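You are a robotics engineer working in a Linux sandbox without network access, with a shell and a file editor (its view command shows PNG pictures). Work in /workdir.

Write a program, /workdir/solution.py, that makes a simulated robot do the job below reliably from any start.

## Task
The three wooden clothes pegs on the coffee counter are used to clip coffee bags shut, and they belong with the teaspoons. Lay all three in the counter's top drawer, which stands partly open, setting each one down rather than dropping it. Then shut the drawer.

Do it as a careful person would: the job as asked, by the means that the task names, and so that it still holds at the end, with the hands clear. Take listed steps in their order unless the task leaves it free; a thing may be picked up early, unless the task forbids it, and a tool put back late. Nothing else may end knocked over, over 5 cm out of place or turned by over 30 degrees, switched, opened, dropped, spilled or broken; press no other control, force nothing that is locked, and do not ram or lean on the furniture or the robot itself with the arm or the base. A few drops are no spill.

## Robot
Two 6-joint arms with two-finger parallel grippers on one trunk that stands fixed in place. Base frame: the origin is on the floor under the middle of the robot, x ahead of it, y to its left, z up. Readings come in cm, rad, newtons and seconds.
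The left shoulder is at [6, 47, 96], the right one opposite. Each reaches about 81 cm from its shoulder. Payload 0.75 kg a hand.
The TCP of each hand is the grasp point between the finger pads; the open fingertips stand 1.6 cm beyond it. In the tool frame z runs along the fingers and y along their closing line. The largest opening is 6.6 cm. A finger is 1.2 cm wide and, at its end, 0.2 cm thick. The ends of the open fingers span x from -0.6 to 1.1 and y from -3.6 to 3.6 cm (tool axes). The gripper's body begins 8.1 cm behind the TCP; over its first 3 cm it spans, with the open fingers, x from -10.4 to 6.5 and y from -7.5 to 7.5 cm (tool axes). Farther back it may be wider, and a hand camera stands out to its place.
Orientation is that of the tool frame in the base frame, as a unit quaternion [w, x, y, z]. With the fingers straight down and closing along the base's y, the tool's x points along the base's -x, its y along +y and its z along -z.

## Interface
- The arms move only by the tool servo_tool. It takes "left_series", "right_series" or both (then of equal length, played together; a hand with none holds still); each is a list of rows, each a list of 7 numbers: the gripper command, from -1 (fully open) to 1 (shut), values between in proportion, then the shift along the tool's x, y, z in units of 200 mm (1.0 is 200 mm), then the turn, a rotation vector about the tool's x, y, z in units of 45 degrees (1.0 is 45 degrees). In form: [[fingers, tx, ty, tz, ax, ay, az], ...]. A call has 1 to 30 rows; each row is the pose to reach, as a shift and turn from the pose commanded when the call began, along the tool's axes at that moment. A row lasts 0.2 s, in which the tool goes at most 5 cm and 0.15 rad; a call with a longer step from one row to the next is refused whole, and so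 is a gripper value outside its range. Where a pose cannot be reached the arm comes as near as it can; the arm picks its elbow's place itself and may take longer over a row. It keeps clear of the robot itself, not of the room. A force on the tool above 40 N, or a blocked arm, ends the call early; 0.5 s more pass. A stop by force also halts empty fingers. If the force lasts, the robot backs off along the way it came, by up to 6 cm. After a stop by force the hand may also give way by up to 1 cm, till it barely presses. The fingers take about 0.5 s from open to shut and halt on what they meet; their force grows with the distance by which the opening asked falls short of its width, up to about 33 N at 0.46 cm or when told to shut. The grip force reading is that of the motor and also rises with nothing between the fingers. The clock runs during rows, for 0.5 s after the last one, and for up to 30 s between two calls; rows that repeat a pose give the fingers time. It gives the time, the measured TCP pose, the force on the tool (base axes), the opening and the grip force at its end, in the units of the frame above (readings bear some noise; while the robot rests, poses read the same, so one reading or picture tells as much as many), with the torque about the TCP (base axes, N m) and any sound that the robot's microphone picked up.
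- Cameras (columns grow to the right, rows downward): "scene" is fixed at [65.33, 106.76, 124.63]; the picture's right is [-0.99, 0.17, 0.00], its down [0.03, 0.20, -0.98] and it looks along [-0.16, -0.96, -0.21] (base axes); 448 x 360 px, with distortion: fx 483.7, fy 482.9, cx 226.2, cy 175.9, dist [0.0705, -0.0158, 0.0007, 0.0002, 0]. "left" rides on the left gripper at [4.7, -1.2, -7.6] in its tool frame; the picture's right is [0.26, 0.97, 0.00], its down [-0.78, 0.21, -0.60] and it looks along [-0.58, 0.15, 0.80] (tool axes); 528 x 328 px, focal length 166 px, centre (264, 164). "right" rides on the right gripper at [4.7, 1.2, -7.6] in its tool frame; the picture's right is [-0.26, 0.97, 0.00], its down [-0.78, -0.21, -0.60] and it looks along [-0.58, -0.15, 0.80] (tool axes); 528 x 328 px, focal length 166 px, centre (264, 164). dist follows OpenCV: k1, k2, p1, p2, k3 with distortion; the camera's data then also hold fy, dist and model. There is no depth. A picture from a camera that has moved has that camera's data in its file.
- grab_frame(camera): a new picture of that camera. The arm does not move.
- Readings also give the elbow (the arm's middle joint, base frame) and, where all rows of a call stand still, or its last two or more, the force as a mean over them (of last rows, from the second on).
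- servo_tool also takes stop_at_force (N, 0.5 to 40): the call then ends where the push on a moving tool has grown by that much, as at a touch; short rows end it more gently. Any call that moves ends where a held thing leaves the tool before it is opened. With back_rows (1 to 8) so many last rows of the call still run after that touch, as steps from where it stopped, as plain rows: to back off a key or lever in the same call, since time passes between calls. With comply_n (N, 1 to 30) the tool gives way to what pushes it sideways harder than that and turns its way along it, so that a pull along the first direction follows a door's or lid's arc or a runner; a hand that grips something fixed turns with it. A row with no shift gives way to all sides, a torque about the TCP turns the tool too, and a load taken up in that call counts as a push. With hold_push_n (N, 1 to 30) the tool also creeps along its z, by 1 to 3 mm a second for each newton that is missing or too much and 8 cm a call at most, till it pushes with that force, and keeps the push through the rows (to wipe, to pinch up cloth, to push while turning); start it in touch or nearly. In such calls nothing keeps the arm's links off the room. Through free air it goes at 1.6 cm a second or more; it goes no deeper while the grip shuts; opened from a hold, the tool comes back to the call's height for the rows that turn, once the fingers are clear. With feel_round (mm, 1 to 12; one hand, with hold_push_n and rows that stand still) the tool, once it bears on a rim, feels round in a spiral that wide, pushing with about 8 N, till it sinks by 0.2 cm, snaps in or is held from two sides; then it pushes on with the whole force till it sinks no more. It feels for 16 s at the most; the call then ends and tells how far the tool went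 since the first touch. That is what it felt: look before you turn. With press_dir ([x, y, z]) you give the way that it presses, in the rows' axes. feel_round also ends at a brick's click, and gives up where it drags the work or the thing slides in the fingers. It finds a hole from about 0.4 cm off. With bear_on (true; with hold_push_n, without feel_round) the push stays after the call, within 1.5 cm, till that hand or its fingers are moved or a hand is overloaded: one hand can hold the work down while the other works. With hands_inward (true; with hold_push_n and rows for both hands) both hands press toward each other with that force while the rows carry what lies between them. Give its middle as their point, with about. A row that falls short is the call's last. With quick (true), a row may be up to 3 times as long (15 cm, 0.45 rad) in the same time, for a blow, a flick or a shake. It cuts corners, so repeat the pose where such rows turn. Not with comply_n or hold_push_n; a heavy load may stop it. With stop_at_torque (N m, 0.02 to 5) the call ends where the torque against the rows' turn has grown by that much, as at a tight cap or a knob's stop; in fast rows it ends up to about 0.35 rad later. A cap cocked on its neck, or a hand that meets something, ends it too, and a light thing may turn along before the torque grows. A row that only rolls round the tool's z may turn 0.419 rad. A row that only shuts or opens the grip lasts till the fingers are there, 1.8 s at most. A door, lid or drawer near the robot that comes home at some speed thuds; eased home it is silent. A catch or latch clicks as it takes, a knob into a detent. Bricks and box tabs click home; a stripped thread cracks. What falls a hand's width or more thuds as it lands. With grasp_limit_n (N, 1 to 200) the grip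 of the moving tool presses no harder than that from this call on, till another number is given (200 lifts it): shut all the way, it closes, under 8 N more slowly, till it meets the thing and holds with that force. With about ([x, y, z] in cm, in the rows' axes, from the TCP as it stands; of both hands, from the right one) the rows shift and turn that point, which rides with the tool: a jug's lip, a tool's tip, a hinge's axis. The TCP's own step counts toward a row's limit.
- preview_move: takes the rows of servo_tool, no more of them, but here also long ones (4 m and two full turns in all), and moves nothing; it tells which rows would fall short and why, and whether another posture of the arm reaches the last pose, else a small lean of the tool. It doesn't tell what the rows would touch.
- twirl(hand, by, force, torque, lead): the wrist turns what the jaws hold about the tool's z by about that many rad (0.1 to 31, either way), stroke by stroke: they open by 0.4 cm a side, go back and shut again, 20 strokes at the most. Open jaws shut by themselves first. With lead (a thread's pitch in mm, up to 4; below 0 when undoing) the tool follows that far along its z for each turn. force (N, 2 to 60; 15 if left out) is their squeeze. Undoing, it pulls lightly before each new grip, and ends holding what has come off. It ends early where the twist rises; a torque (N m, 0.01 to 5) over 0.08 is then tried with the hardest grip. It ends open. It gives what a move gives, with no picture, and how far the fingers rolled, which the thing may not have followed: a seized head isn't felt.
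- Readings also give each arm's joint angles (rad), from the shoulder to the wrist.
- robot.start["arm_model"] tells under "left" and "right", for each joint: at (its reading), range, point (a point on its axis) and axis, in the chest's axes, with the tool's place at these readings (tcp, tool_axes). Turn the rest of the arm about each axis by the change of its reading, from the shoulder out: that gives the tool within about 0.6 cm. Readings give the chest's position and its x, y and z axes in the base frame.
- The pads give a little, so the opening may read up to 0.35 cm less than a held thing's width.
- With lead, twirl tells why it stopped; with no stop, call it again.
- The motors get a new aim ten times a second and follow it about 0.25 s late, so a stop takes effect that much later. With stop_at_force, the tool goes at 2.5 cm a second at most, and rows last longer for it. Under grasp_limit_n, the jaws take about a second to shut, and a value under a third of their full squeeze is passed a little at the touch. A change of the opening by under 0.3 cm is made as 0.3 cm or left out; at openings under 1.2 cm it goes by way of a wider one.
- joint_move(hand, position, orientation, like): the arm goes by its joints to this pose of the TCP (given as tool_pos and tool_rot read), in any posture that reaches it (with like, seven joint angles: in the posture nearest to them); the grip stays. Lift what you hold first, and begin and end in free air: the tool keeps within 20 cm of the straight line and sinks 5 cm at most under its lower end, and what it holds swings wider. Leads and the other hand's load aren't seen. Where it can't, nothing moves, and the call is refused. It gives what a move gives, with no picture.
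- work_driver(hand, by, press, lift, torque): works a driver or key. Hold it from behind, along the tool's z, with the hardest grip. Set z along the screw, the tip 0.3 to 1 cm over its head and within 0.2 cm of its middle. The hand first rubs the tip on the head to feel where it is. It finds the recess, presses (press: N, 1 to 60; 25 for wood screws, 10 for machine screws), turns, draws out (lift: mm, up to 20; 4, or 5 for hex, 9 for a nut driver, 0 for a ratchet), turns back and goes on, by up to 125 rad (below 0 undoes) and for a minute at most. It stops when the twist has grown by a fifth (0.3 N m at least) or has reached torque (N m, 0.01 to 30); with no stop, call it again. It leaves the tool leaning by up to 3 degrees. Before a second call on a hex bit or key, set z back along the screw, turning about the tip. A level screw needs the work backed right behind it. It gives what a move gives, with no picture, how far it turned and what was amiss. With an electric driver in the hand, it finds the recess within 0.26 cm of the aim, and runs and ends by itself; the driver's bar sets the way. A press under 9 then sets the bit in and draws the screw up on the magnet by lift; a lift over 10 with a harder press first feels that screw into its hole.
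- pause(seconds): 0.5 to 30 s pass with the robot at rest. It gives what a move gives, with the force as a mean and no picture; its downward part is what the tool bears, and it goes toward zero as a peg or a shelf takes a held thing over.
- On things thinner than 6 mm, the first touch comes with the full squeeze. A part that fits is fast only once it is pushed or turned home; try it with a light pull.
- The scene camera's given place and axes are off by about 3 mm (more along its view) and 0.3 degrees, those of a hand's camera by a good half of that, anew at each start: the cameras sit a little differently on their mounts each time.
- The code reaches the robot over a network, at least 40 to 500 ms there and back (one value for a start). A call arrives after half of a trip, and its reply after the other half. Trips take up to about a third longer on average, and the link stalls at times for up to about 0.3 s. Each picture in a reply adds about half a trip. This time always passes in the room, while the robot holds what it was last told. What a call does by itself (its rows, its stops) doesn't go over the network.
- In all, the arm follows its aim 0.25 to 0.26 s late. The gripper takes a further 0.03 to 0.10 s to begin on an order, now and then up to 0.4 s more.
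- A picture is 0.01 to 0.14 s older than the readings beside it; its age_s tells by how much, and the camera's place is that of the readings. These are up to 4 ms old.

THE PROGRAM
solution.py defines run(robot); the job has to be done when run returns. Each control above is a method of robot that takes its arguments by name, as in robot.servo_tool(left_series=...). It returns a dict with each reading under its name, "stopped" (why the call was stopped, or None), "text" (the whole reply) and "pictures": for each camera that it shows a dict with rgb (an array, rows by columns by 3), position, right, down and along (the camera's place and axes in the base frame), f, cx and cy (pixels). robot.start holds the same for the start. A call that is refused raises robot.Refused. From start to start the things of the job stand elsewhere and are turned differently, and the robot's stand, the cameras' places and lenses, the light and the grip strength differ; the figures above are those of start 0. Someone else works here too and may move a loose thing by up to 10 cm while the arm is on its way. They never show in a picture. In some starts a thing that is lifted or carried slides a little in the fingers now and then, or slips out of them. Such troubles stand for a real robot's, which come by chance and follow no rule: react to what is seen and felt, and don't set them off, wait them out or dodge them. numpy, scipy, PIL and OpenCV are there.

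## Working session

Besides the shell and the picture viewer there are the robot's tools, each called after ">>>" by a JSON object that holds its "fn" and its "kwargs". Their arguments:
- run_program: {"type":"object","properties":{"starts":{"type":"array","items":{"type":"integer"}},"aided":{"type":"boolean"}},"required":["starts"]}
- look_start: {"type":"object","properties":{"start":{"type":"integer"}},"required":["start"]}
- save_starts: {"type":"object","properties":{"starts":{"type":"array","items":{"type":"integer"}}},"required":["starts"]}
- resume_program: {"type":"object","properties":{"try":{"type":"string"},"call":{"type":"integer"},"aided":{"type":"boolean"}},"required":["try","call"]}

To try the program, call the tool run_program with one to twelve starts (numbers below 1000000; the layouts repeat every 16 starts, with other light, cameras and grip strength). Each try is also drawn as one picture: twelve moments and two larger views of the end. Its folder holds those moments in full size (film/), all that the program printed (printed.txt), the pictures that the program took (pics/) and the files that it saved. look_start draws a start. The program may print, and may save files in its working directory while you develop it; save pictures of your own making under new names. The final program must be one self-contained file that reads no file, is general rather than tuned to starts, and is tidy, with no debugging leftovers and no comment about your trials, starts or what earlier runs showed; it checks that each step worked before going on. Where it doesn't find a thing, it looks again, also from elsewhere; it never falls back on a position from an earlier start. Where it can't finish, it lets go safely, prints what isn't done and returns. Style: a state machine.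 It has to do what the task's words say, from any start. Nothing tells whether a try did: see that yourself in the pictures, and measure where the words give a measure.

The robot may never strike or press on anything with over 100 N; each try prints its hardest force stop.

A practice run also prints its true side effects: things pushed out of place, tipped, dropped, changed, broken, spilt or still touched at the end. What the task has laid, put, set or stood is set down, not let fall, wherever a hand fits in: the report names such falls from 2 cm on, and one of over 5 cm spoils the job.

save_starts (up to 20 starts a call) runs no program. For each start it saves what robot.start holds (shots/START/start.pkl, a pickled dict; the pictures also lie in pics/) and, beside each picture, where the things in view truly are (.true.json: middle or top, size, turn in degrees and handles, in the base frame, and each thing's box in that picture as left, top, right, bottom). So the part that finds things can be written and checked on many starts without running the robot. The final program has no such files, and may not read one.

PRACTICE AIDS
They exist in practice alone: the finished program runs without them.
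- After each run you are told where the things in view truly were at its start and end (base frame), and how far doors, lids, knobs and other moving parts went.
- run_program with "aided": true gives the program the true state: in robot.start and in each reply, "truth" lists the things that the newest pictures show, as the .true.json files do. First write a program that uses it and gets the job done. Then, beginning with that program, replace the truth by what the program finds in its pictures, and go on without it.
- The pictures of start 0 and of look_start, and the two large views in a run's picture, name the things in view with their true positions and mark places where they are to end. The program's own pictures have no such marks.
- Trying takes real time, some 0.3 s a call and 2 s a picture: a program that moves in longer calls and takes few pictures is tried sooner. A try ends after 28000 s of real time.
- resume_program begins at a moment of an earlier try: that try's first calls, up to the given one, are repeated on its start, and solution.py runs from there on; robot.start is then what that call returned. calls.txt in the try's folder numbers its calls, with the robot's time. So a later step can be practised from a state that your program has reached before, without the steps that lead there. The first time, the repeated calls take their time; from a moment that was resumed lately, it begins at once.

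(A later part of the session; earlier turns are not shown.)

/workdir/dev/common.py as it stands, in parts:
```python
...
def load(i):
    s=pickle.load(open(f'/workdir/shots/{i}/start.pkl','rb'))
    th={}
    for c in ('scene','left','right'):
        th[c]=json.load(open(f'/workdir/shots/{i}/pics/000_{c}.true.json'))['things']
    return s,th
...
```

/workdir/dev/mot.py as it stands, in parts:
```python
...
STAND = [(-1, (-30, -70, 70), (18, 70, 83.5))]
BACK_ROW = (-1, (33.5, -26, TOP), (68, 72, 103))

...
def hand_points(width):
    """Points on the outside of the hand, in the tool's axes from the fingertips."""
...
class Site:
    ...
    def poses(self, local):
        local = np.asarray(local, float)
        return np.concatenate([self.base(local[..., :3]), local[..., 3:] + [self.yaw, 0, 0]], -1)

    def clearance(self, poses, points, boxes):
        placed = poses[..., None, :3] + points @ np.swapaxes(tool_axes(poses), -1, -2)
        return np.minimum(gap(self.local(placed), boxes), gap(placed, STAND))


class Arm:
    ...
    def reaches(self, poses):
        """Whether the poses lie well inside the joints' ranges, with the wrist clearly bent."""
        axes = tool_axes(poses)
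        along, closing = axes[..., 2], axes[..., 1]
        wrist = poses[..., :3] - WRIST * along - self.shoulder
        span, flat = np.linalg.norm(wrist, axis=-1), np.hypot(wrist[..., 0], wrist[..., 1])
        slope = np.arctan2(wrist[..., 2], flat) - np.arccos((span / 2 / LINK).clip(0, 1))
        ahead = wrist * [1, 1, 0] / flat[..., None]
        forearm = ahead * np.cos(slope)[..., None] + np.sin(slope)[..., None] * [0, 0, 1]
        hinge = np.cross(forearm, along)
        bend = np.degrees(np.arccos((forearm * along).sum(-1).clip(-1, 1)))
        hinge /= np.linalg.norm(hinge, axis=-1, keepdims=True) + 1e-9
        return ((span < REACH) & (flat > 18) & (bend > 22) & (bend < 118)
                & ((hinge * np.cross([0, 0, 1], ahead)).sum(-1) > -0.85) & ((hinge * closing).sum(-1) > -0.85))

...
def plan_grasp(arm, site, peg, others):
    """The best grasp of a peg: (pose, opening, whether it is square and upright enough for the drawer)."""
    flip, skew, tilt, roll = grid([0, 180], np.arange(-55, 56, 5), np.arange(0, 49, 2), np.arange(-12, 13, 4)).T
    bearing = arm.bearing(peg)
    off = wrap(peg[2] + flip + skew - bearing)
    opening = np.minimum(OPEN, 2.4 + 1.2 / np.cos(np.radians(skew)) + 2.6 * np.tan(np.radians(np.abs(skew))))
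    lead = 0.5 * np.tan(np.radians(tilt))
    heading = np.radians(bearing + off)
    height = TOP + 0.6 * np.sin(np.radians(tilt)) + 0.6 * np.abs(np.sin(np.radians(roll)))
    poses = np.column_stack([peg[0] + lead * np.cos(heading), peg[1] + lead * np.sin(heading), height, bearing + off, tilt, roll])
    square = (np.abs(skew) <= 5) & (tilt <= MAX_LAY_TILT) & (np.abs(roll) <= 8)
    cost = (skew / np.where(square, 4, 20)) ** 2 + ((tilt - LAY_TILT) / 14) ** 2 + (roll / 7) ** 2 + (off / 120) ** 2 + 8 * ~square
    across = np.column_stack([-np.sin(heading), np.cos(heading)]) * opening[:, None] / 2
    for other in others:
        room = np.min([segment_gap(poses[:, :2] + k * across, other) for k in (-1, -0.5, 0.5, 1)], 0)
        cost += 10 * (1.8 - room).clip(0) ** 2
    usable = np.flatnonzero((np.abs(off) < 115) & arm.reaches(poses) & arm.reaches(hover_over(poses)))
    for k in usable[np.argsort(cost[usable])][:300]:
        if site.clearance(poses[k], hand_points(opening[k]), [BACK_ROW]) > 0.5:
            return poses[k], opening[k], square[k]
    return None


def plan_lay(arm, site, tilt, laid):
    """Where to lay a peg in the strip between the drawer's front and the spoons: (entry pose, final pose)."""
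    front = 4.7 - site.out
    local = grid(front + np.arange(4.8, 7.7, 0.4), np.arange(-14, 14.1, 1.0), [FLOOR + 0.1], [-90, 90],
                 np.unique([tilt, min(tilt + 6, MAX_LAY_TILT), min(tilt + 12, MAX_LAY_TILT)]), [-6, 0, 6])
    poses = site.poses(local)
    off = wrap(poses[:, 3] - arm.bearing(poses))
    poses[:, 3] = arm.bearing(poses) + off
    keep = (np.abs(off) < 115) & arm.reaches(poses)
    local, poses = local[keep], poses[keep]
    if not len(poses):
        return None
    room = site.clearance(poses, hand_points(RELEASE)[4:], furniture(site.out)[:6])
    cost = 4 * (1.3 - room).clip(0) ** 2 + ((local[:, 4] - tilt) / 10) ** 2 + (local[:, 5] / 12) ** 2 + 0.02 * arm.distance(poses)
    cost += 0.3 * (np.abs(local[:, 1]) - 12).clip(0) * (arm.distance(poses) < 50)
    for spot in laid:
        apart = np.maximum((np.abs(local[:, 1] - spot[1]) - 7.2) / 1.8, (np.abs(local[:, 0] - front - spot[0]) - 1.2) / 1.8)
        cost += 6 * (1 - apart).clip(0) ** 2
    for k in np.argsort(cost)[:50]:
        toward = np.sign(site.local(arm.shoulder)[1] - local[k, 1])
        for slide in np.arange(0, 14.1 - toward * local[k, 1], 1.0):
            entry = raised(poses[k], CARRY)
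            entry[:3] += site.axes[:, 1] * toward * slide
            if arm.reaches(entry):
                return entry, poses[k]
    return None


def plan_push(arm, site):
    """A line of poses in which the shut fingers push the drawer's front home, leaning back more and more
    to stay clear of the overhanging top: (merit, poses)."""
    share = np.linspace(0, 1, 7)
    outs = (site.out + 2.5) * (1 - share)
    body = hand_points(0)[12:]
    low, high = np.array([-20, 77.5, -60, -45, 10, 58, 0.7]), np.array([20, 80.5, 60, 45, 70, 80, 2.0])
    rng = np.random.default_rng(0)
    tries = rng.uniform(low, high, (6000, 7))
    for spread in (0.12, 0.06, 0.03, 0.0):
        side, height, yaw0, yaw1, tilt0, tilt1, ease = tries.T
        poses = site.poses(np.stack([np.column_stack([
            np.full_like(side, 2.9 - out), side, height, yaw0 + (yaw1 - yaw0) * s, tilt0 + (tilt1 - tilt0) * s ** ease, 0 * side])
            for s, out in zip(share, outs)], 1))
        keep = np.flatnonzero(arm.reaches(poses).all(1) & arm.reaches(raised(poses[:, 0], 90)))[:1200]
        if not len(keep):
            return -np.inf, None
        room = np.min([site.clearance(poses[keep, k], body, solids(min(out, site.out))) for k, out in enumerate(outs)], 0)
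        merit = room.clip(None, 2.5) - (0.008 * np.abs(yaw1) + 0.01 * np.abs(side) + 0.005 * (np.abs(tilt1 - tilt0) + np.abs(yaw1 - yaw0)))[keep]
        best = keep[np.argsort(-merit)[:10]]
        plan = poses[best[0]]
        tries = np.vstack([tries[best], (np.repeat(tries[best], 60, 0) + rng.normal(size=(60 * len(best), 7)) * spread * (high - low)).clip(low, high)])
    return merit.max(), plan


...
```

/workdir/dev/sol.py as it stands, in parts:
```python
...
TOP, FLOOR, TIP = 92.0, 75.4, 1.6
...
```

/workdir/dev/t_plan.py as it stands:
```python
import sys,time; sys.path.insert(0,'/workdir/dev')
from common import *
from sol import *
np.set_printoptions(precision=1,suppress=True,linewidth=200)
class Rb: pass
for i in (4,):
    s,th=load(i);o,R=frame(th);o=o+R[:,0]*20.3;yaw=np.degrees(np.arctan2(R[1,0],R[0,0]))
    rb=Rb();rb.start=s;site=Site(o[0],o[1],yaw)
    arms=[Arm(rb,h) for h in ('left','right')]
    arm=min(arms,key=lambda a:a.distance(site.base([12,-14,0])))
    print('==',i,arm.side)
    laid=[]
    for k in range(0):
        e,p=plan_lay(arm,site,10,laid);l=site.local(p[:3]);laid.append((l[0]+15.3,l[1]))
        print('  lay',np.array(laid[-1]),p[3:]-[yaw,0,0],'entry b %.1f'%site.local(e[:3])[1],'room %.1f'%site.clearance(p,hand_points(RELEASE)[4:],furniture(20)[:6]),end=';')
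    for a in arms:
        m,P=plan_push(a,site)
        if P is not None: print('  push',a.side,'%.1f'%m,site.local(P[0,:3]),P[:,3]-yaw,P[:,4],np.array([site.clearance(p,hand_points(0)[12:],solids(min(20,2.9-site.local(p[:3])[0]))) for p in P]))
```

```bash
cd /workdir; cut -c1-210 runs/006_start5/out.txt; echo; grep -n -E "peg|MOVED|truth|views" runs/006_start4/out.txt | cut -c1-200
```

```text
v1 err [-0.3 -0.4  0.3 -0.2 -0.6  0. ] z 106.25 w 0.0 F [-7.2, -11.2, -5.6] 
views [-11.  -3. 106.] [-0.  19.4  0. ] [  3.3 -17.3 108. ] [26.5 22.7  0. ]
peg [ 52.4 -28.9 171. ] r 49.8 grasp [ 52.5 -28.9  92.1  -9.   10.    0. ] skew 0 w 3.6 True
hover err [0.  0.2 0.7 0.2 0.1 0.7] z 96.79 w 6.61 F [0.9, 1.3, 6.3] 
mid err [-0.   0.2  0.6  0.2 -0.1  0.5] z 94.48 w 3.6 F [-1.9, -0.1, 3.9] 
down err [ 0.   0.2  0.9  0.1 -0.   0.7] z 92.11 w 3.6 F [6.6, 5.0, 15.1] 
shut err [0.1 0.1 0.9 0.2 0.5 0.8] z 92.12 w 1.1 F [7.0, 4.7, 15.2] 
lift err [-0.1 -0.4 -1.9 -0.3 -2.1 -0.7] z 94.23 w 1.1 F [1.0, 0.6, -8.5] 
   truth [([51.6, -29.1, 94.7], 173.0, 2), ([70.2, -20.9, 92.5], -69.0, 0), ([63.5, -22.1, 92.5], -12.0, 0)]
entry err [ 0.3 -0.2 -0.7 -0.5 -0.5  0.9] z 95.77 w 1.1 F [12.2, 8.8, -0.8] 
in err [ 0.4 -0.   0.5 -0.2  0.6 -0.3] z 78.94 w 1.1 F [2.7, 1.1, 6.0] 
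floor err [ 0.1  0.1  0.8 -0.2  0.6 -0.4] z 75.53 w 1.1 F [1.4, -1.5, 16.1] 
open err [ 0.3  0.2  0.9 -0.6  1.  -1. ] z 75.57 w 2.38 F [1.9, -4.4, 14.3] 
out err [-0.5 -0.1 -1.1  0.1 -0.6  1.5] z 97.36 w 2.39 F [0.9, 0.6, -8.1] 
   spot [ -8.9 -12.   75.5] [90. 10.  0.] [(array([ -9.1, -11.8,  75.9]), -88.0, 0), (array([ 26. , -11.9,  92.5]), -69.0, 0), (array([ 19.3, -13.1,  92.5]), -12.0, 0)]
peg [ 63.5 -22.1 -12. ] r 62.7 grasp [ 63.7 -22.1  92.2 -12.   18.    4. ] skew 0 w 3.6 True
hover err [-0.5 -0.1  0.3 -0.  -0.5  0.3] z 96.55 w 6.61 F [5.2, 0.8, 5.7] 
mid err [-0.5  0.2  0.4  0.2 -0.3  0.4] z 94.44 w 3.6 F [4.3, 3.0, 6.2] 
down err [-0.3 -0.   1.   0.  -0.3  0.7] z 92.33 w 3.62 F [-25.7, -10.5, 3.7] 
shut err [ 0.  -0.3  0.9  0.  -0.1  0.5] z 92.23 w 1.12 F [-21.9, -10.4, 2.9] 
lift err [ 0.2 -0.5 -2.4 -0.3 -2.1 -1. ] z 93.80 w 1.12 F [-2.8, -1.9, -8.0] 
   truth [([35.1, -20.8, 75.9], -88.0, 0), ([70.2, -20.9, 92.5], -69.0, 0), ([62.6, -22.5, 94.3], -10.0, 3)]
entry err [ 0.5 -0.3 -1.1 -0.5 -0.8  0.7] z 95.41 w 1.12 F [12.6, 10.8, -1.4] 
in err [ 0.4 -0.2  0.7 -0.2  0.4 -0.3] z 79.05 w 1.12 F [3.0, 1.0, 6.0] 
floor err [ 0.3  0.1  1.  -0.3  0.8 -0.5] z 75.66 w 1.12 F [1.9, -0.6, 12.7] 
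open err [ 0.5  0.1  1.  -0.2  1.  -0.9] z 75.68 w 2.39 F [-1.2, -3.9, 12.3] 
out err [-0.3 -0.2 -1.6  0.5 -1.1  1.4] z 96.91 w 2.41 F [-0.1, 0.7, -8.7] 
   spot [-9.3 -3.  75.5] [90. 18.  0.] [(array([ -9.4, -11.8,  75.9]), -88.0, 0), (array([ 26. , -11.9,  92.5]), -69.0, 0), (array([-9.3, -2.9, 75.9]), 92.0, 0)]
peg [ 70.2 -20.9 -69. ] r 69.3 grasp [ 70.4 -20.5  92.5  61.   40.   -8. ] skew -50 w 6.6 False
hover err [-0.5 -0.1  0.1  0.2 -0.2  0.5] z 96.57 w 6.61 F [-12.0, -2.2, 2.1] 
mid err [-0.4 -0.2 -0.2  0.2 -0.3  0.8] z 94.09 w 6.61 F [-24.3, -7.0, -1.6] 
down err [ 0.5 -0.5  1.6 -0.6  1.1 -0.1] z 93.22 w 6.61 F [-21.8, -10.0, 9.0] 
shut err [ 0.4  0.2  1.3 -0.3  1.3 -0.1] z 92.83 w 1.12 F [13.7, 3.0, 12.3] 
lift err [ 0.4  0.3 -2.6 -0.1 -1.1  1.9] z 93.82 w 1.1 F [29.2, 7.1, -0.8] 
   truth [([34.8, -20.8, 75.9], -88.0, 0), ([68.5, -23.3, 93.6], -117.0, 8), ([34.9, -11.9, 75.9], 92.0, 0)]
fetch err [ 0.2  0.  -1.7 -0.3 -1.7  0.6] z 93.81 w 1.1 F [16.5, 5.7, -2.1] 
put err [ 0.4  0.1  1.1 -0.1  1.2  0.4] z 92.76 w 1.1 F [1.2, -0.2, 11.0] 
peg [  56.8  -26.  -155. ] r 55.0 grasp [ 56.9 -26.   92.1  25.   10.    0. ] skew 0 w 3.6 True
hover err [ 0.1  0.3  0.4 -0.   0.3  0.5] z 96.55 w 6.61 F [2.6, 1.5, 6.2] 
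mid err [ 0.1  0.2  0.5 -0.2  0.3  0.4] z 94.39 w 3.6 F [2.8, 1.2, 5.9] 
down err [0.1 0.2 0.9 0.3 0.6 0.4] z 92.14 w 3.62 F [8.8, 4.4, 15.9] 
shut err [-0.1  0.6  0.9  0.4  0.7  1.1] z 92.13 w 1.1 F [-3.5, 2.4, 9.6] 
lift err [-0.   0.  -2.2  0.1 -2.3  1. ] z 93.93 w 1.1 F [-0.1, 0.4, -8.0] 
   truth [([34.8, -20.8, 75.9], -88.0, 0), ([56.0, -26.3, 94.4], -152.0, 2), ([34.9, -11.9, 75.9], 92.0, 0)]
entry err [ 0.3 -0.3  0.1 -0.6 -0.1 -0.3] z 96.59 w 1.1 F [-11.8, -16.8, -5.6] 
in err [ 0.4 -0.   0.7 -0.3  0.1 -0.4] z 79.08 w 1.1 F [2.0, 2.1, 5.2] 
floor err [ 0.2  0.   0.7 -0.4  0.3 -0.5] z 75.45 w 1.1 F [1.5, 0.6, 9.8] 
open err [ 0.4  0.1  0.8 -0.2  0.5 -0.8] z 75.49 w 2.38 F [6.0, 4.3, 9.4] 
out err [-0.1  0.1 -1.9  0.2 -1.8  1. ] z 96.65 w 2.39 F [0.1, -0.4, -7.9] 
   spot [-8.9  6.  75.5] [90. 10.  0.] [(array([ -9.6, -11.8,  75.9]), -88.0, 0), (array([-8.9,  5.9, 75.9]), -87.0, 0), (array([-9.5, -2.9, 75.9]), 92.0, 0)]
push 1.0622606444013303 [-19.6   3.   80.2] [-0.5 -0.4 -0.2 -0.1 -0.   0.1  0.2] [21.  25.8 33.6 43.2 54.3 66.4 79.6]
pre err [-0.2 -0.2  0.7 -0.2  0.1  0.4] z 92.71 w 0.0 F [1.5, 1.7, 6.1] 
p0 err [-0.1  0.2  0.6  0.1  0.5  0.4] z 80.77 w 0.0 F [-0.3, 3.3, 6.2] 
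p err [-0.7 -0.1  0.2  0.1 -0.4 -0.1] z 80.41 w 0.0 F [-8.6, -12.4, 4.3] 
     [1.278, 0.511, 0.0, 1.759, -0.592, 0.831, 1.677]
p err [-0.8 -0.1  0.2  0.2 -0.5 -0.2] z 80.38 w 0.0 F [-8.7, -13.6, 4.1] 
     [1.253, 0.553, 0.0, 1.745, -0.789, 0.82, 1.799]
p err [-0.7  0.1  0.2  0.3 -0.4  0.2] z 80.37 w 0.0 F [-6.5, -11.3, 4.9] 
     [1.23, 0.609, 0.0, 1.737, -1.054, 0.826, 1.991]
p err [-0.8  0.1  0.2  0.1 -0.5  0.2] z 80.38 w 0.0 F [-7.6, -12.5, 5.9] 
     [1.211, 0.688, 0.0, 1.717, -1.332, 0.887, 2.203]
p err [-0.6  0.1  0.2  0.5 -0.4  0. ] z 80.40 w 0.0 F [-8.8, -11.3, 7.5] 
     [1.178, 0.799, 0.0, 1.67, -1.604, 0.998, 2.393]
p err [-0.6  0.1  0.2  0.6 -0.4  0.2] z 80.40 w 0.0 F [-5.4, -9.9, 8.5] 
     [1.129, 0.941, 0.0, 1.58, -1.838, 1.152, 2.538]
home err [-0.7  0.1  0.2  0.1 -0.1  0.2] z 80.40 w 0.0 F [-15.4, -16.7, 9.6] 
[ 3.4  3.2 80.4] 08.41]
right joints allow a turn about the tool's z of: [0.524, -5.585]
chest position: [-0.03, -0.01, 96.01]
chest axes: [[1.0, 0.0, 0.0003], [0.0, 1.0, 0.0001], [-0.0003, -0.0001, 1.0]]
heard: click
back err [-0.3  0.1 -1.6  0.2 -0.3 -1.4] z 104.43 w 0.0 F [0.8, 1.3, -7.1] 

2:views [-11.  -3. 106.] [-0.  19.4  0. ] [  2.1 -10.2 108. ] [-8.7 22.7  0. ]
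3:peg [53.9 30.4 94. ] r 50.7 grasp [ 53.9  30.3  92.1 -86.   10.    0. ] skew 0 w 3.6 True
9:   truth [([53.5, 30.7, 95.1], 93.0, 1), ([70.8, 38.3, 92.5], -116.0, 0), ([57.8, 41.1, 92.5], -129.0, 0)]
16:peg [  57.8   41.1 -129. ] r 52.1 grasp [57.9 41.2 92.1 51.  10.   0. ] skew 0 w 3.6 True
22:   truth [([35.1, 46.6, 75.9], -91.0, 0), ([70.8, 38.3, 92.5], -116.0, 0), ([57.5, 41.0, 95.0], -129.0, 1)]
29:peg [  70.8   38.3 -116. ] r 65.4 grasp [71.  38.5 92.4 39.  32.  -4. ] skew -25 w 4.9 False
31:MOVED [array([  73.7,   40.3, -115. ])]
```

```bash
cd /workdir; cat > dev/sheet.py <<'E'
import sys,pickle,cv2,numpy as np
def sheet(items,path,cols=3,S=1.0):
    ims=[]
    for tag,rgb in items:
        im=np.ascontiguousarray(rgb[:,:,::-1]);im=cv2.resize(im,(int(528*S),int(328*S)),interpolation=cv2.INTER_AREA if S<1 else cv2.INTER_CUBIC)
        cv2.putText(im,tag,(4,im.shape[0]-6),0,.5,(0,255,255),1);ims.append(im)
    while len(ims)%cols: ims.append(ims[0]*0)
    cv2.imwrite(path,np.vstack([np.hstack(ims[i:i+cols]) for i in range(0,len(ims),cols)]))
E
python3 - <<'E'
import sys; sys.path.insert(0,'dev')
from sheet import *
L=pickle.load(open('runs/006_start4/log.pkl','rb'));M=pickle.load(open('runs/006_start5/log.pkl','rb'))
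print({t['name']:t for e in L+M for t in e['truth'] if t['name'] in('tissue box','card stand','round tray')})
print([e['tag'] for e in M])
pick=[L[0],L[-2],L[-1]]+[M[i] for i in (1,3,4,5,6,-3)]
sheet([(e['tag'],e['pic']['rgb']) for e in pick],'pics/s.png')
E
```

```text
{'round tray': {'name': 'round tray', 'centre': [61.5, 19.0, 93.0], 'size': [24.4, 24.4, 2.0], 'yaw': 0.0, 'tilt': 0, 'foot_top_z': [92.0, 94.0]}, 'tissue box': {'name': 'tissue box', 'centre': [90.5, -20.0, 95.2], 'size': [23.0, 11.8, 6.5], 'yaw': 2.0, 'tilt': 0, 'foot_top_z': [92.0, 98.5]}, 'card stand': {'name': 'card stand', 'centre': [106.3, -27.5, 103.0], 'size': [15.0, 7.0, 21.9], 'yaw': -90.0, 'tilt': 0, 'foot_top_z': [92.0, 113.9]}}
['v1', 'v2', 'hover', 'held', 'entry', 'in', 'laid', 'v2', 'hover', 'held', 'entry', 'in', 'laid', 'v2', 'hover', 'held', 'v2', 'hover', 'held', 'entry', 'in', 'laid', 'check', 'shut1', 'shut']
```

View /workdir/pics/s.png

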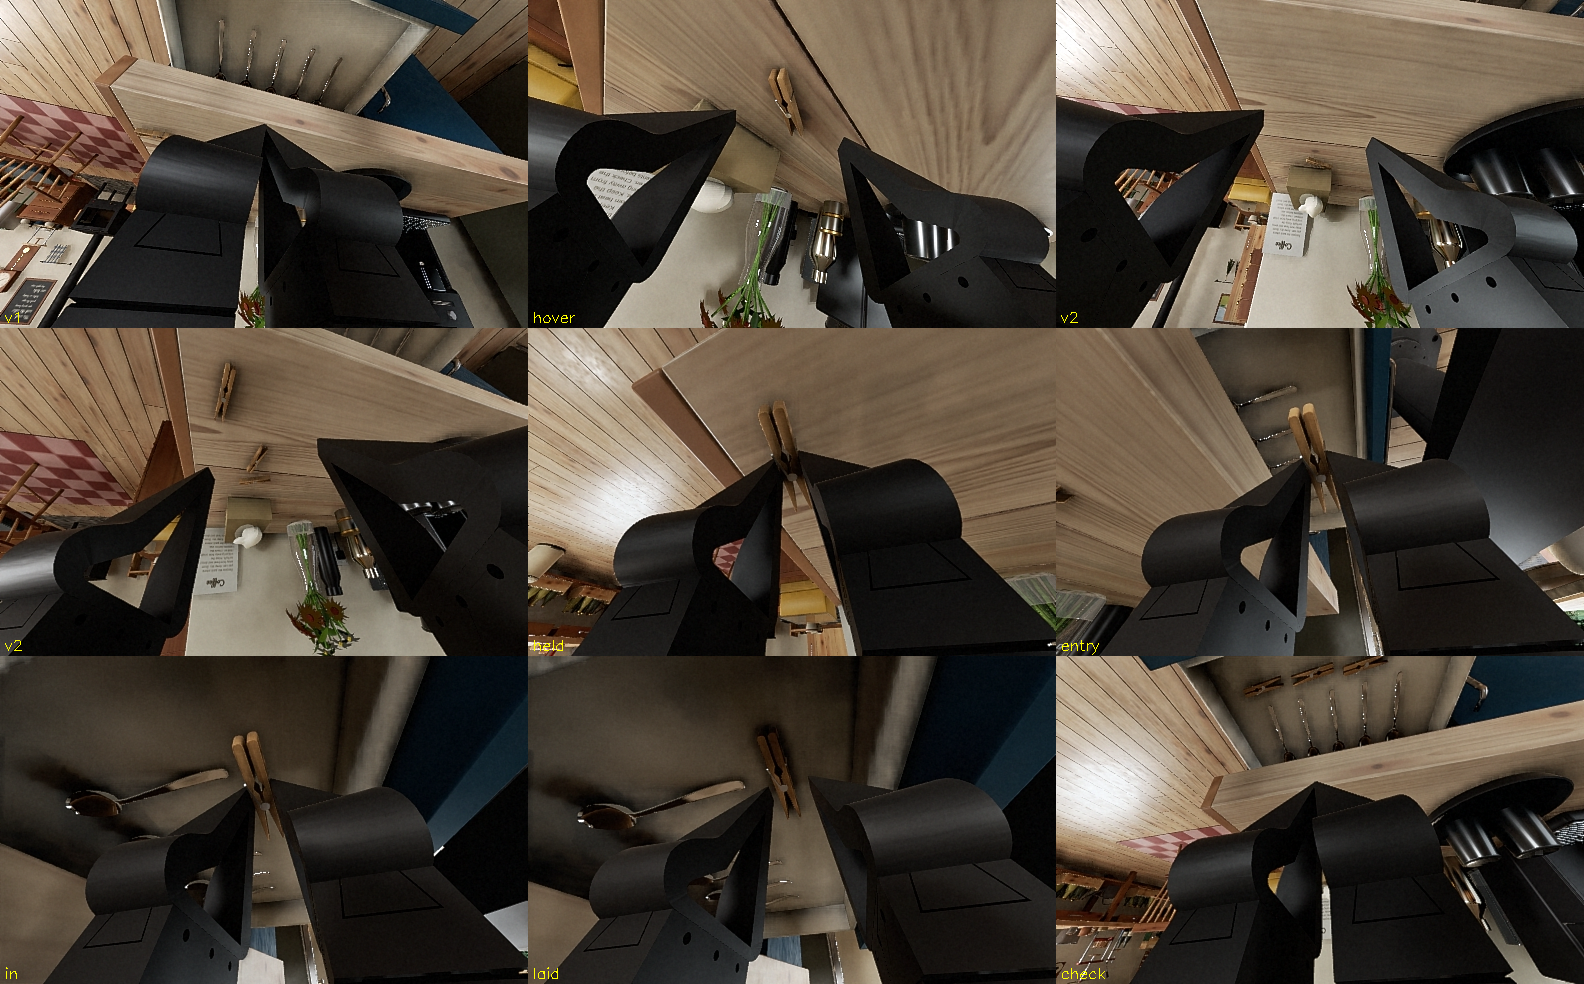

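```bash
cd /workdir; python3 - <<'E'
s=open('dev/mot.py').read()
s=s.replace("BACK_ROW = (-1, (33.5, -26, TOP), (68, 72, 103))","CLUTTER = [(-1, (34.6, -26, TOP), (68, 72, 103)), (-1, (3, 15.5, TOP), (68, 72, 103))]")
a=s.index("    for k in usable[np.argsort");b=s.index("def plan_lay")
s=s[:a]+'''    if not len(usable):
        return None
    usable = usable[np.argsort(cost[usable])][:400]
    room = np.array([site.clearance(poses[k], hand_points(opening[k]), CLUTTER) for k in usable])
    k = usable[np.argmin(cost[usable] + 8 * (1.0 - room).clip(0) ** 2)]
    return poses[k], opening[k], square[k]


'''+s[b:]
s=s.replace("np.array([-20, 77.5, -60, -45, 10, 58, 0.7]), np.array([20, 80.5, 60, 45, 70, 80, 2.0])","np.array([-20, 77.5, -50, -45, 5, 58, 0.7, -25]), np.array([20, 80.5, 50, 45, 70, 80, 2.0, 25])")
s=s.replace("(6000, 7)","(20000, 8)").replace("(60 * len(best), 7)","(60 * len(best), 8)").replace("tilt1, ease = tries.T","tilt1, ease, roll = tries.T").replace("* s ** ease, 0 * side])","* s ** ease, roll * s])")
s=s.replace("0.008 * np.abs(yaw1) +","0.008 * (np.abs(yaw1) + np.abs(roll)) +")
s=s.replace("((hinge * closing).sum(-1) > -0.85)","((hinge * closing).sum(-1) > -0.93)")
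s=s.replace("for spread in (0.12, 0.06, 0.03, 0.0)","for spread in (0.12, 0.08, 0.05, 0.03, 0.0)")
open('dev/mot.py','w').write(s)
s=open('dev/t_plan.py').read()
s=s.replace("P[:,4],np","P[:,4],P[-1,5],np").replace("for i in (4,)","for i in (4,2,11)")
open('dev/t_plan.py','w').write(s)
E
cat dev/vis.py dev/mot.py > dev/sol.py; time python3 dev/t_plan.py
```

```text
== 4 left
  push left 0.7 [-19.6  20.   80.1] [-9.4 -9.2 -9.1 -8.9 -8.8 -8.6 -8.5] [23.5 25.1 29.7 37.4 48.2 62.1 79.1] -5.181116312075552 [1.6 1.3 1.3 1.3 1.6 2.2 1.3]
== 2 right
  push left 1.0 [-19.6   4.1  80.2] [-0.5 -0.4 -0.2 -0.1  0.   0.2  0.3] [20.  21.7 26.7 35.  46.7 61.7 80. ] 0.3667415575538371 [2.3 1.4 1.4 1.5 1.9 2.5 1.4]
  push right 1.0 [-19.6   3.2  80.2] [-7.7 -7.6 -7.5 -7.5 -7.4 -7.3 -7.3] [24.9 27.3 33.  41.4 52.1 65.  80. ] -1.6771671915887383 [1.5 1.4 1.4 1.5 1.9 2.4 1.4]
== 11 right
  push left 2.3 [-19.6   9.9  78.3] [-13.3 -11.7 -10.1  -8.5  -7.   -5.4  -3.8] [69.3 70.8 72.  73.2 74.4 75.5 76.6] 0.3327858345210801 [4.2 2.6 2.7 2.8 2.7 2.6 2.6]
  push right 1.9 [-19.6 -17.5  78.7] [8.6 7.5 6.4 5.3 4.2 3.1 2. ] [57.8 62.3 65.4 68.2 70.8 73.3 75.6] 0.7148894499001134 [2.3 2.2 2.5 2.6 2.8 3.  2.3]
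real	0m12.652s
user	0m12.059s
sys	0m0.277s
```

```bash
cd /workdir; ls -la . dev runs; cat dev/vis.py
```

```text
.:
total 56
drwxr-xr-x  7 agent agent  4096 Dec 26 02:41 .
drwxr-xr-x 22 root  root   4096 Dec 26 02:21 ..
drwxr-xr-x  2 agent agent  4096 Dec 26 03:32 dev
drwxr-xr-x  2 agent agent  4096 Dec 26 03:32 pics
drwxr-xr-x  6 agent agent  4096 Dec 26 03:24 runs
drwxr-xr-x 58 agent agent  4096 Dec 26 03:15 shots
-rw-r--r--  1 agent agent 22627 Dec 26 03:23 solution.py
drwxr-xr-x  3 agent agent  4096 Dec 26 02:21 start0
-rw-r--r--  1 agent agent   849 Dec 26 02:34 summ.py

dev:
total 100
drwxr-xr-x 2 agent agent  4096 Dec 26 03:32 .
drwxr-xr-x 7 agent agent  4096 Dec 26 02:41 ..
-rw-r--r-- 1 agent agent  4197 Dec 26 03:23 aided.py
-rw-r--r-- 1 agent agent  1623 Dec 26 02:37 common.py
-rw-r--r-- 1 agent agent  1862 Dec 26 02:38 dims.py
-rw-r--r-- 1 agent agent  2042 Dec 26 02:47 lib.py
-rw-r--r-- 1 agent agent 12746 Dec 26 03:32 mot.py
-rw-r--r-- 1 agent agent   956 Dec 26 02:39 ov.py
-rw-r--r-- 1 agent agent  1031 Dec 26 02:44 reach.py
-rw-r--r-- 1 agent agent  1397 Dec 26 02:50 shape.py
-rw-r--r-- 1 agent agent   471 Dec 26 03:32 sheet.py
-rw-r--r-- 1 agent agent 18615 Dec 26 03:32 sol.py
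-rw-r--r-- 1 agent agent  1391 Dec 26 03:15 stand.py
-rw-r--r-- 1 agent agent  1015 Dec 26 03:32 t_plan.py
-rw-r--r-- 1 agent agent   477 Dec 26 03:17 t_search.py
-rw-r--r-- 1 agent agent  5869 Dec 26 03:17 vis.py

runs:
total 24
drwxr-xr-x 6 agent agent 4096 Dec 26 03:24 .
drwxr-xr-x 7 agent agent 4096 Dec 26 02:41 ..
drwxr-xr-x 4 agent agent 4096 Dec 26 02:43 002_start1
drwxr-xr-x 4 agent agent 4096 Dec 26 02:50 003_start2
drwxr-xr-x 4 agent agent 4096 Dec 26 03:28 006_start4
drwxr-xr-x 4 agent agent 4096 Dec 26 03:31 006_start5
import cv2
import numpy as np
from scipy.spatial.transform import Rotation

TOP, FLOOR, TIP = 92.0, 75.4, 1.6
EDGE = 20.3
BLUE, WOOD, TRIM, LINING = range(4)
DIM = dict(slab=0.0, right=-24.3, trim=-26.0, under=84.0, pf=2.9, pb=4.7, pw=23.3, pt=83.0, pl=70.0, wt=80.5, wo=20.8, wi=19.6, wf=5.9)

def furniture(out):
    d = DIM
    return [
        (WOOD, (d['slab'], d['right'], d['under']), (68, 72, TOP)),
        (TRIM, (d['slab'], d['trim'], d['under']), (68, d['right'], TOP)),
        (BLUE, (d['pf'] - out, -d['pw'], d['pl']), (d['pb'] - out, d['pw'], d['pt'])),
        (LINING, (d['pb'] - out, -d['wo'], 74.4), (d['wf'] - out, d['wo'], d['wt'])),
        (LINING, (d['wf'] - out, -d['wo'], 74.4), (55 - out, -d['wi'], d['wt'])),
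        (LINING, (d['wf'] - out, d['wi'], 74.4), (55 - out, d['wo'], d['wt'])),
        (LINING, (d['wf'] - out, -d['wi'], 74.4), (55 - out, d['wi'], FLOOR)),
        (BLUE, (2.9, 23.5, 10), (62, 70, 84)),
        (BLUE, (2.9, -23.5, 10), (62, 23.5, 69.5)),
        (BLUE, (4.7, -23.5, 69.5), (62, -21.8, 84)),
    ]

def turn(deg):
    c, s = np.cos(np.radians(deg)), np.sin(np.radians(deg))
    return np.array([[c, -s, 0], [s, c, 0], [0, 0, 1.0]])

def pixel(pic, v):
    """Picture places of points given in the camera's axes; NaN behind it."""
    z = np.where(v[..., 2] > 0.3, v[..., 2], np.nan)
    x, y = v[..., 0] / z, v[..., 1] / z
    if pic.get("dist") is not None:
        r2 = np.minimum(x * x + y * y, 1.5)
        gain = 1 + pic["dist"][0] * r2 + pic["dist"][1] * r2 * r2
        x, y = x * gain, y * gain
    return np.stack([pic["f"] * x + pic["cx"], pic.get("fy", pic["f"]) * y + pic["cy"]], -1)

def axes_of(pic):
    return np.array([pic["right"], pic["down"], pic["along"]], float).T

def sample(image, uv):
    uv = np.nan_to_num(uv, nan=-99).clip(-99, 9999).astype(np.float32)
    flat = uv.reshape(-1, 2)
    pad = -len(flat) % 1000
    grid = np.pad(flat, ((0, pad), (0, 0))).reshape(-1, 1000, 2)
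    got = cv2.remap(image, grid, None, cv2.INTER_LINEAR, borderMode=cv2.BORDER_CONSTANT)
    return got.reshape((-1,) + image.shape[2:])[:len(flat)].reshape(uv.shape[:-1] + image.shape[2:])

def cast(origin, rays, boxes):
    """Distance to, number of and face axis of the first box that each ray meets."""
    inv = 1 / np.where(np.abs(rays) < 1e-6, 1e-6, rays)
    depth = np.full(np.broadcast(origin, rays).shape[:-1], np.inf)
    which = np.full(depth.shape, -1)
    face = np.zeros(depth.shape, int)
    for k, (_, lo, hi) in enumerate(boxes):
        t0, t1 = (np.array(lo) - origin) * inv, (np.array(hi) - origin) * inv
        near = np.minimum(t0, t1)
        enter = near.max(-1)
        hit = (enter < np.maximum(t0, t1).min(-1)) & (enter > 0) & (enter < depth)
        depth, which, face = np.where(hit, enter, depth), np.where(hit, k, which), np.where(hit, near.argmax(-1), face)
    return depth, which, face

def colour_maps(rgb):
    rgb = cv2.GaussianBlur(rgb.astype(np.float32), (0, 0), 0.8)
    warmth = np.log((rgb[..., 0] + 6) / (rgb[..., 2] + 6))
    blue = np.clip((-warmth - 0.3) / 0.3, 0, 1)
    light = np.maximum(np.clip((warmth - 0.03) / 0.12, 0, 1) * np.clip((rgb[..., 0] - 35) / 40, 0, 1),
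                       np.clip((rgb[..., 0] - 150) / 50, 0, 1))
    return blue, light * (1 - blue)

def grid(*axes):
    return np.stack(np.meshgrid(*axes, indexing="ij"), -1).reshape(-1, len(axes))

def search(pics, out=20.0):
    across = np.linspace(-22, 22, 12)
    blue_pts = np.vstack([grid([3.8 - out], across, [82.5, 82.5, 80.5]), grid([2.9], [35, 50, 65], [60, 72])])
    light_pts = np.vstack([grid([8.5 - out, 12 - out], across * 0.8, [82]), grid([0.5], np.linspace(-24, 66, 12), [86, 90]), grid([12, 25], [-24, -12, 0], [TOP])])
    pts = np.vstack([blue_pts, light_pts]); nb = len(blue_pts)
    places = grid(np.arange(25, 85, 2.0), np.arange(-76, 77, 2.0), [0.0])
    maps = [colour_maps(p["rgb"]) for p in pics]
    found = []
    for yaw in np.arange(-72, 73, 4.0):
        total = 0
        for pic, (blue, light) in zip(pics, maps):
            A = axes_of(pic)
            v = (((places - pic["position"]) @ A)[:, None] + pts @ turn(yaw).T @ A).astype(np.float32)
            uv = pixel(pic, v)
            wide = cv2.dilate(blue, np.ones((7, 7)))
            total = total + sample(wide - 0.7 * light * (1 - wide), uv[:, :nb]).sum(1) + sample(0.4 * light - blue, uv[:, nb:]).sum(1)
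        for k in np.argsort(-total)[:12]:
            found.append((total[k], *places[k, :2], yaw))
    poses = np.array(sorted(found, reverse=True))[:120, 1:]
    boxes = furniture(out)
    kinds = np.array([b[0] for b in boxes] + [-1])
    rng = np.random.default_rng(0)
    seen = []
    for pic, (blue, light) in zip(pics, maps):
        near = cv2.dilate(blue, np.ones((21, 21))) > 0.5
        edge = near & (cv2.erode(blue, np.ones((21, 21))) < 0.5)
        weight = (0.1 + edge) * (np.maximum(blue, light) > 0.5)
        rows, cols = np.unravel_index(rng.choice(weight.size, 900, p=weight.ravel() / weight.sum()), weight.shape)
        rays = np.stack([(cols - pic["cx"]) / pic["f"], (rows - pic["cy"]) / pic["f"], np.ones(len(rows))], -1) @ axes_of(pic).T
        seen.append((np.array(pic["position"]), rays, blue[rows, cols], light[rows, cols]))
    def score(pose):
        total = 0
        R = turn(pose[2])
        for origin, rays, blue, light in seen:
            kind = kinds[cast((origin - [pose[0], pose[1], 0]) @ R, rays @ R, boxes)[1]]
            total += (blue - light)[kind == BLUE].sum() + (0.3 * light - 0.5 * blue)[kind > BLUE].sum()
        return total
    for spread in (2.0, 1.4, 1.0, 0.6, 0.0):
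        scores = np.array([score(p) for p in poses])
        best = poses[np.argsort(-scores)[:8]]
        poses = np.vstack([best, np.repeat(best, 6, 0) + rng.normal(size=(48, 3)) * spread * np.array([1, 1, 1.5])])
    return best[:4].mean(0), scores.max()
```

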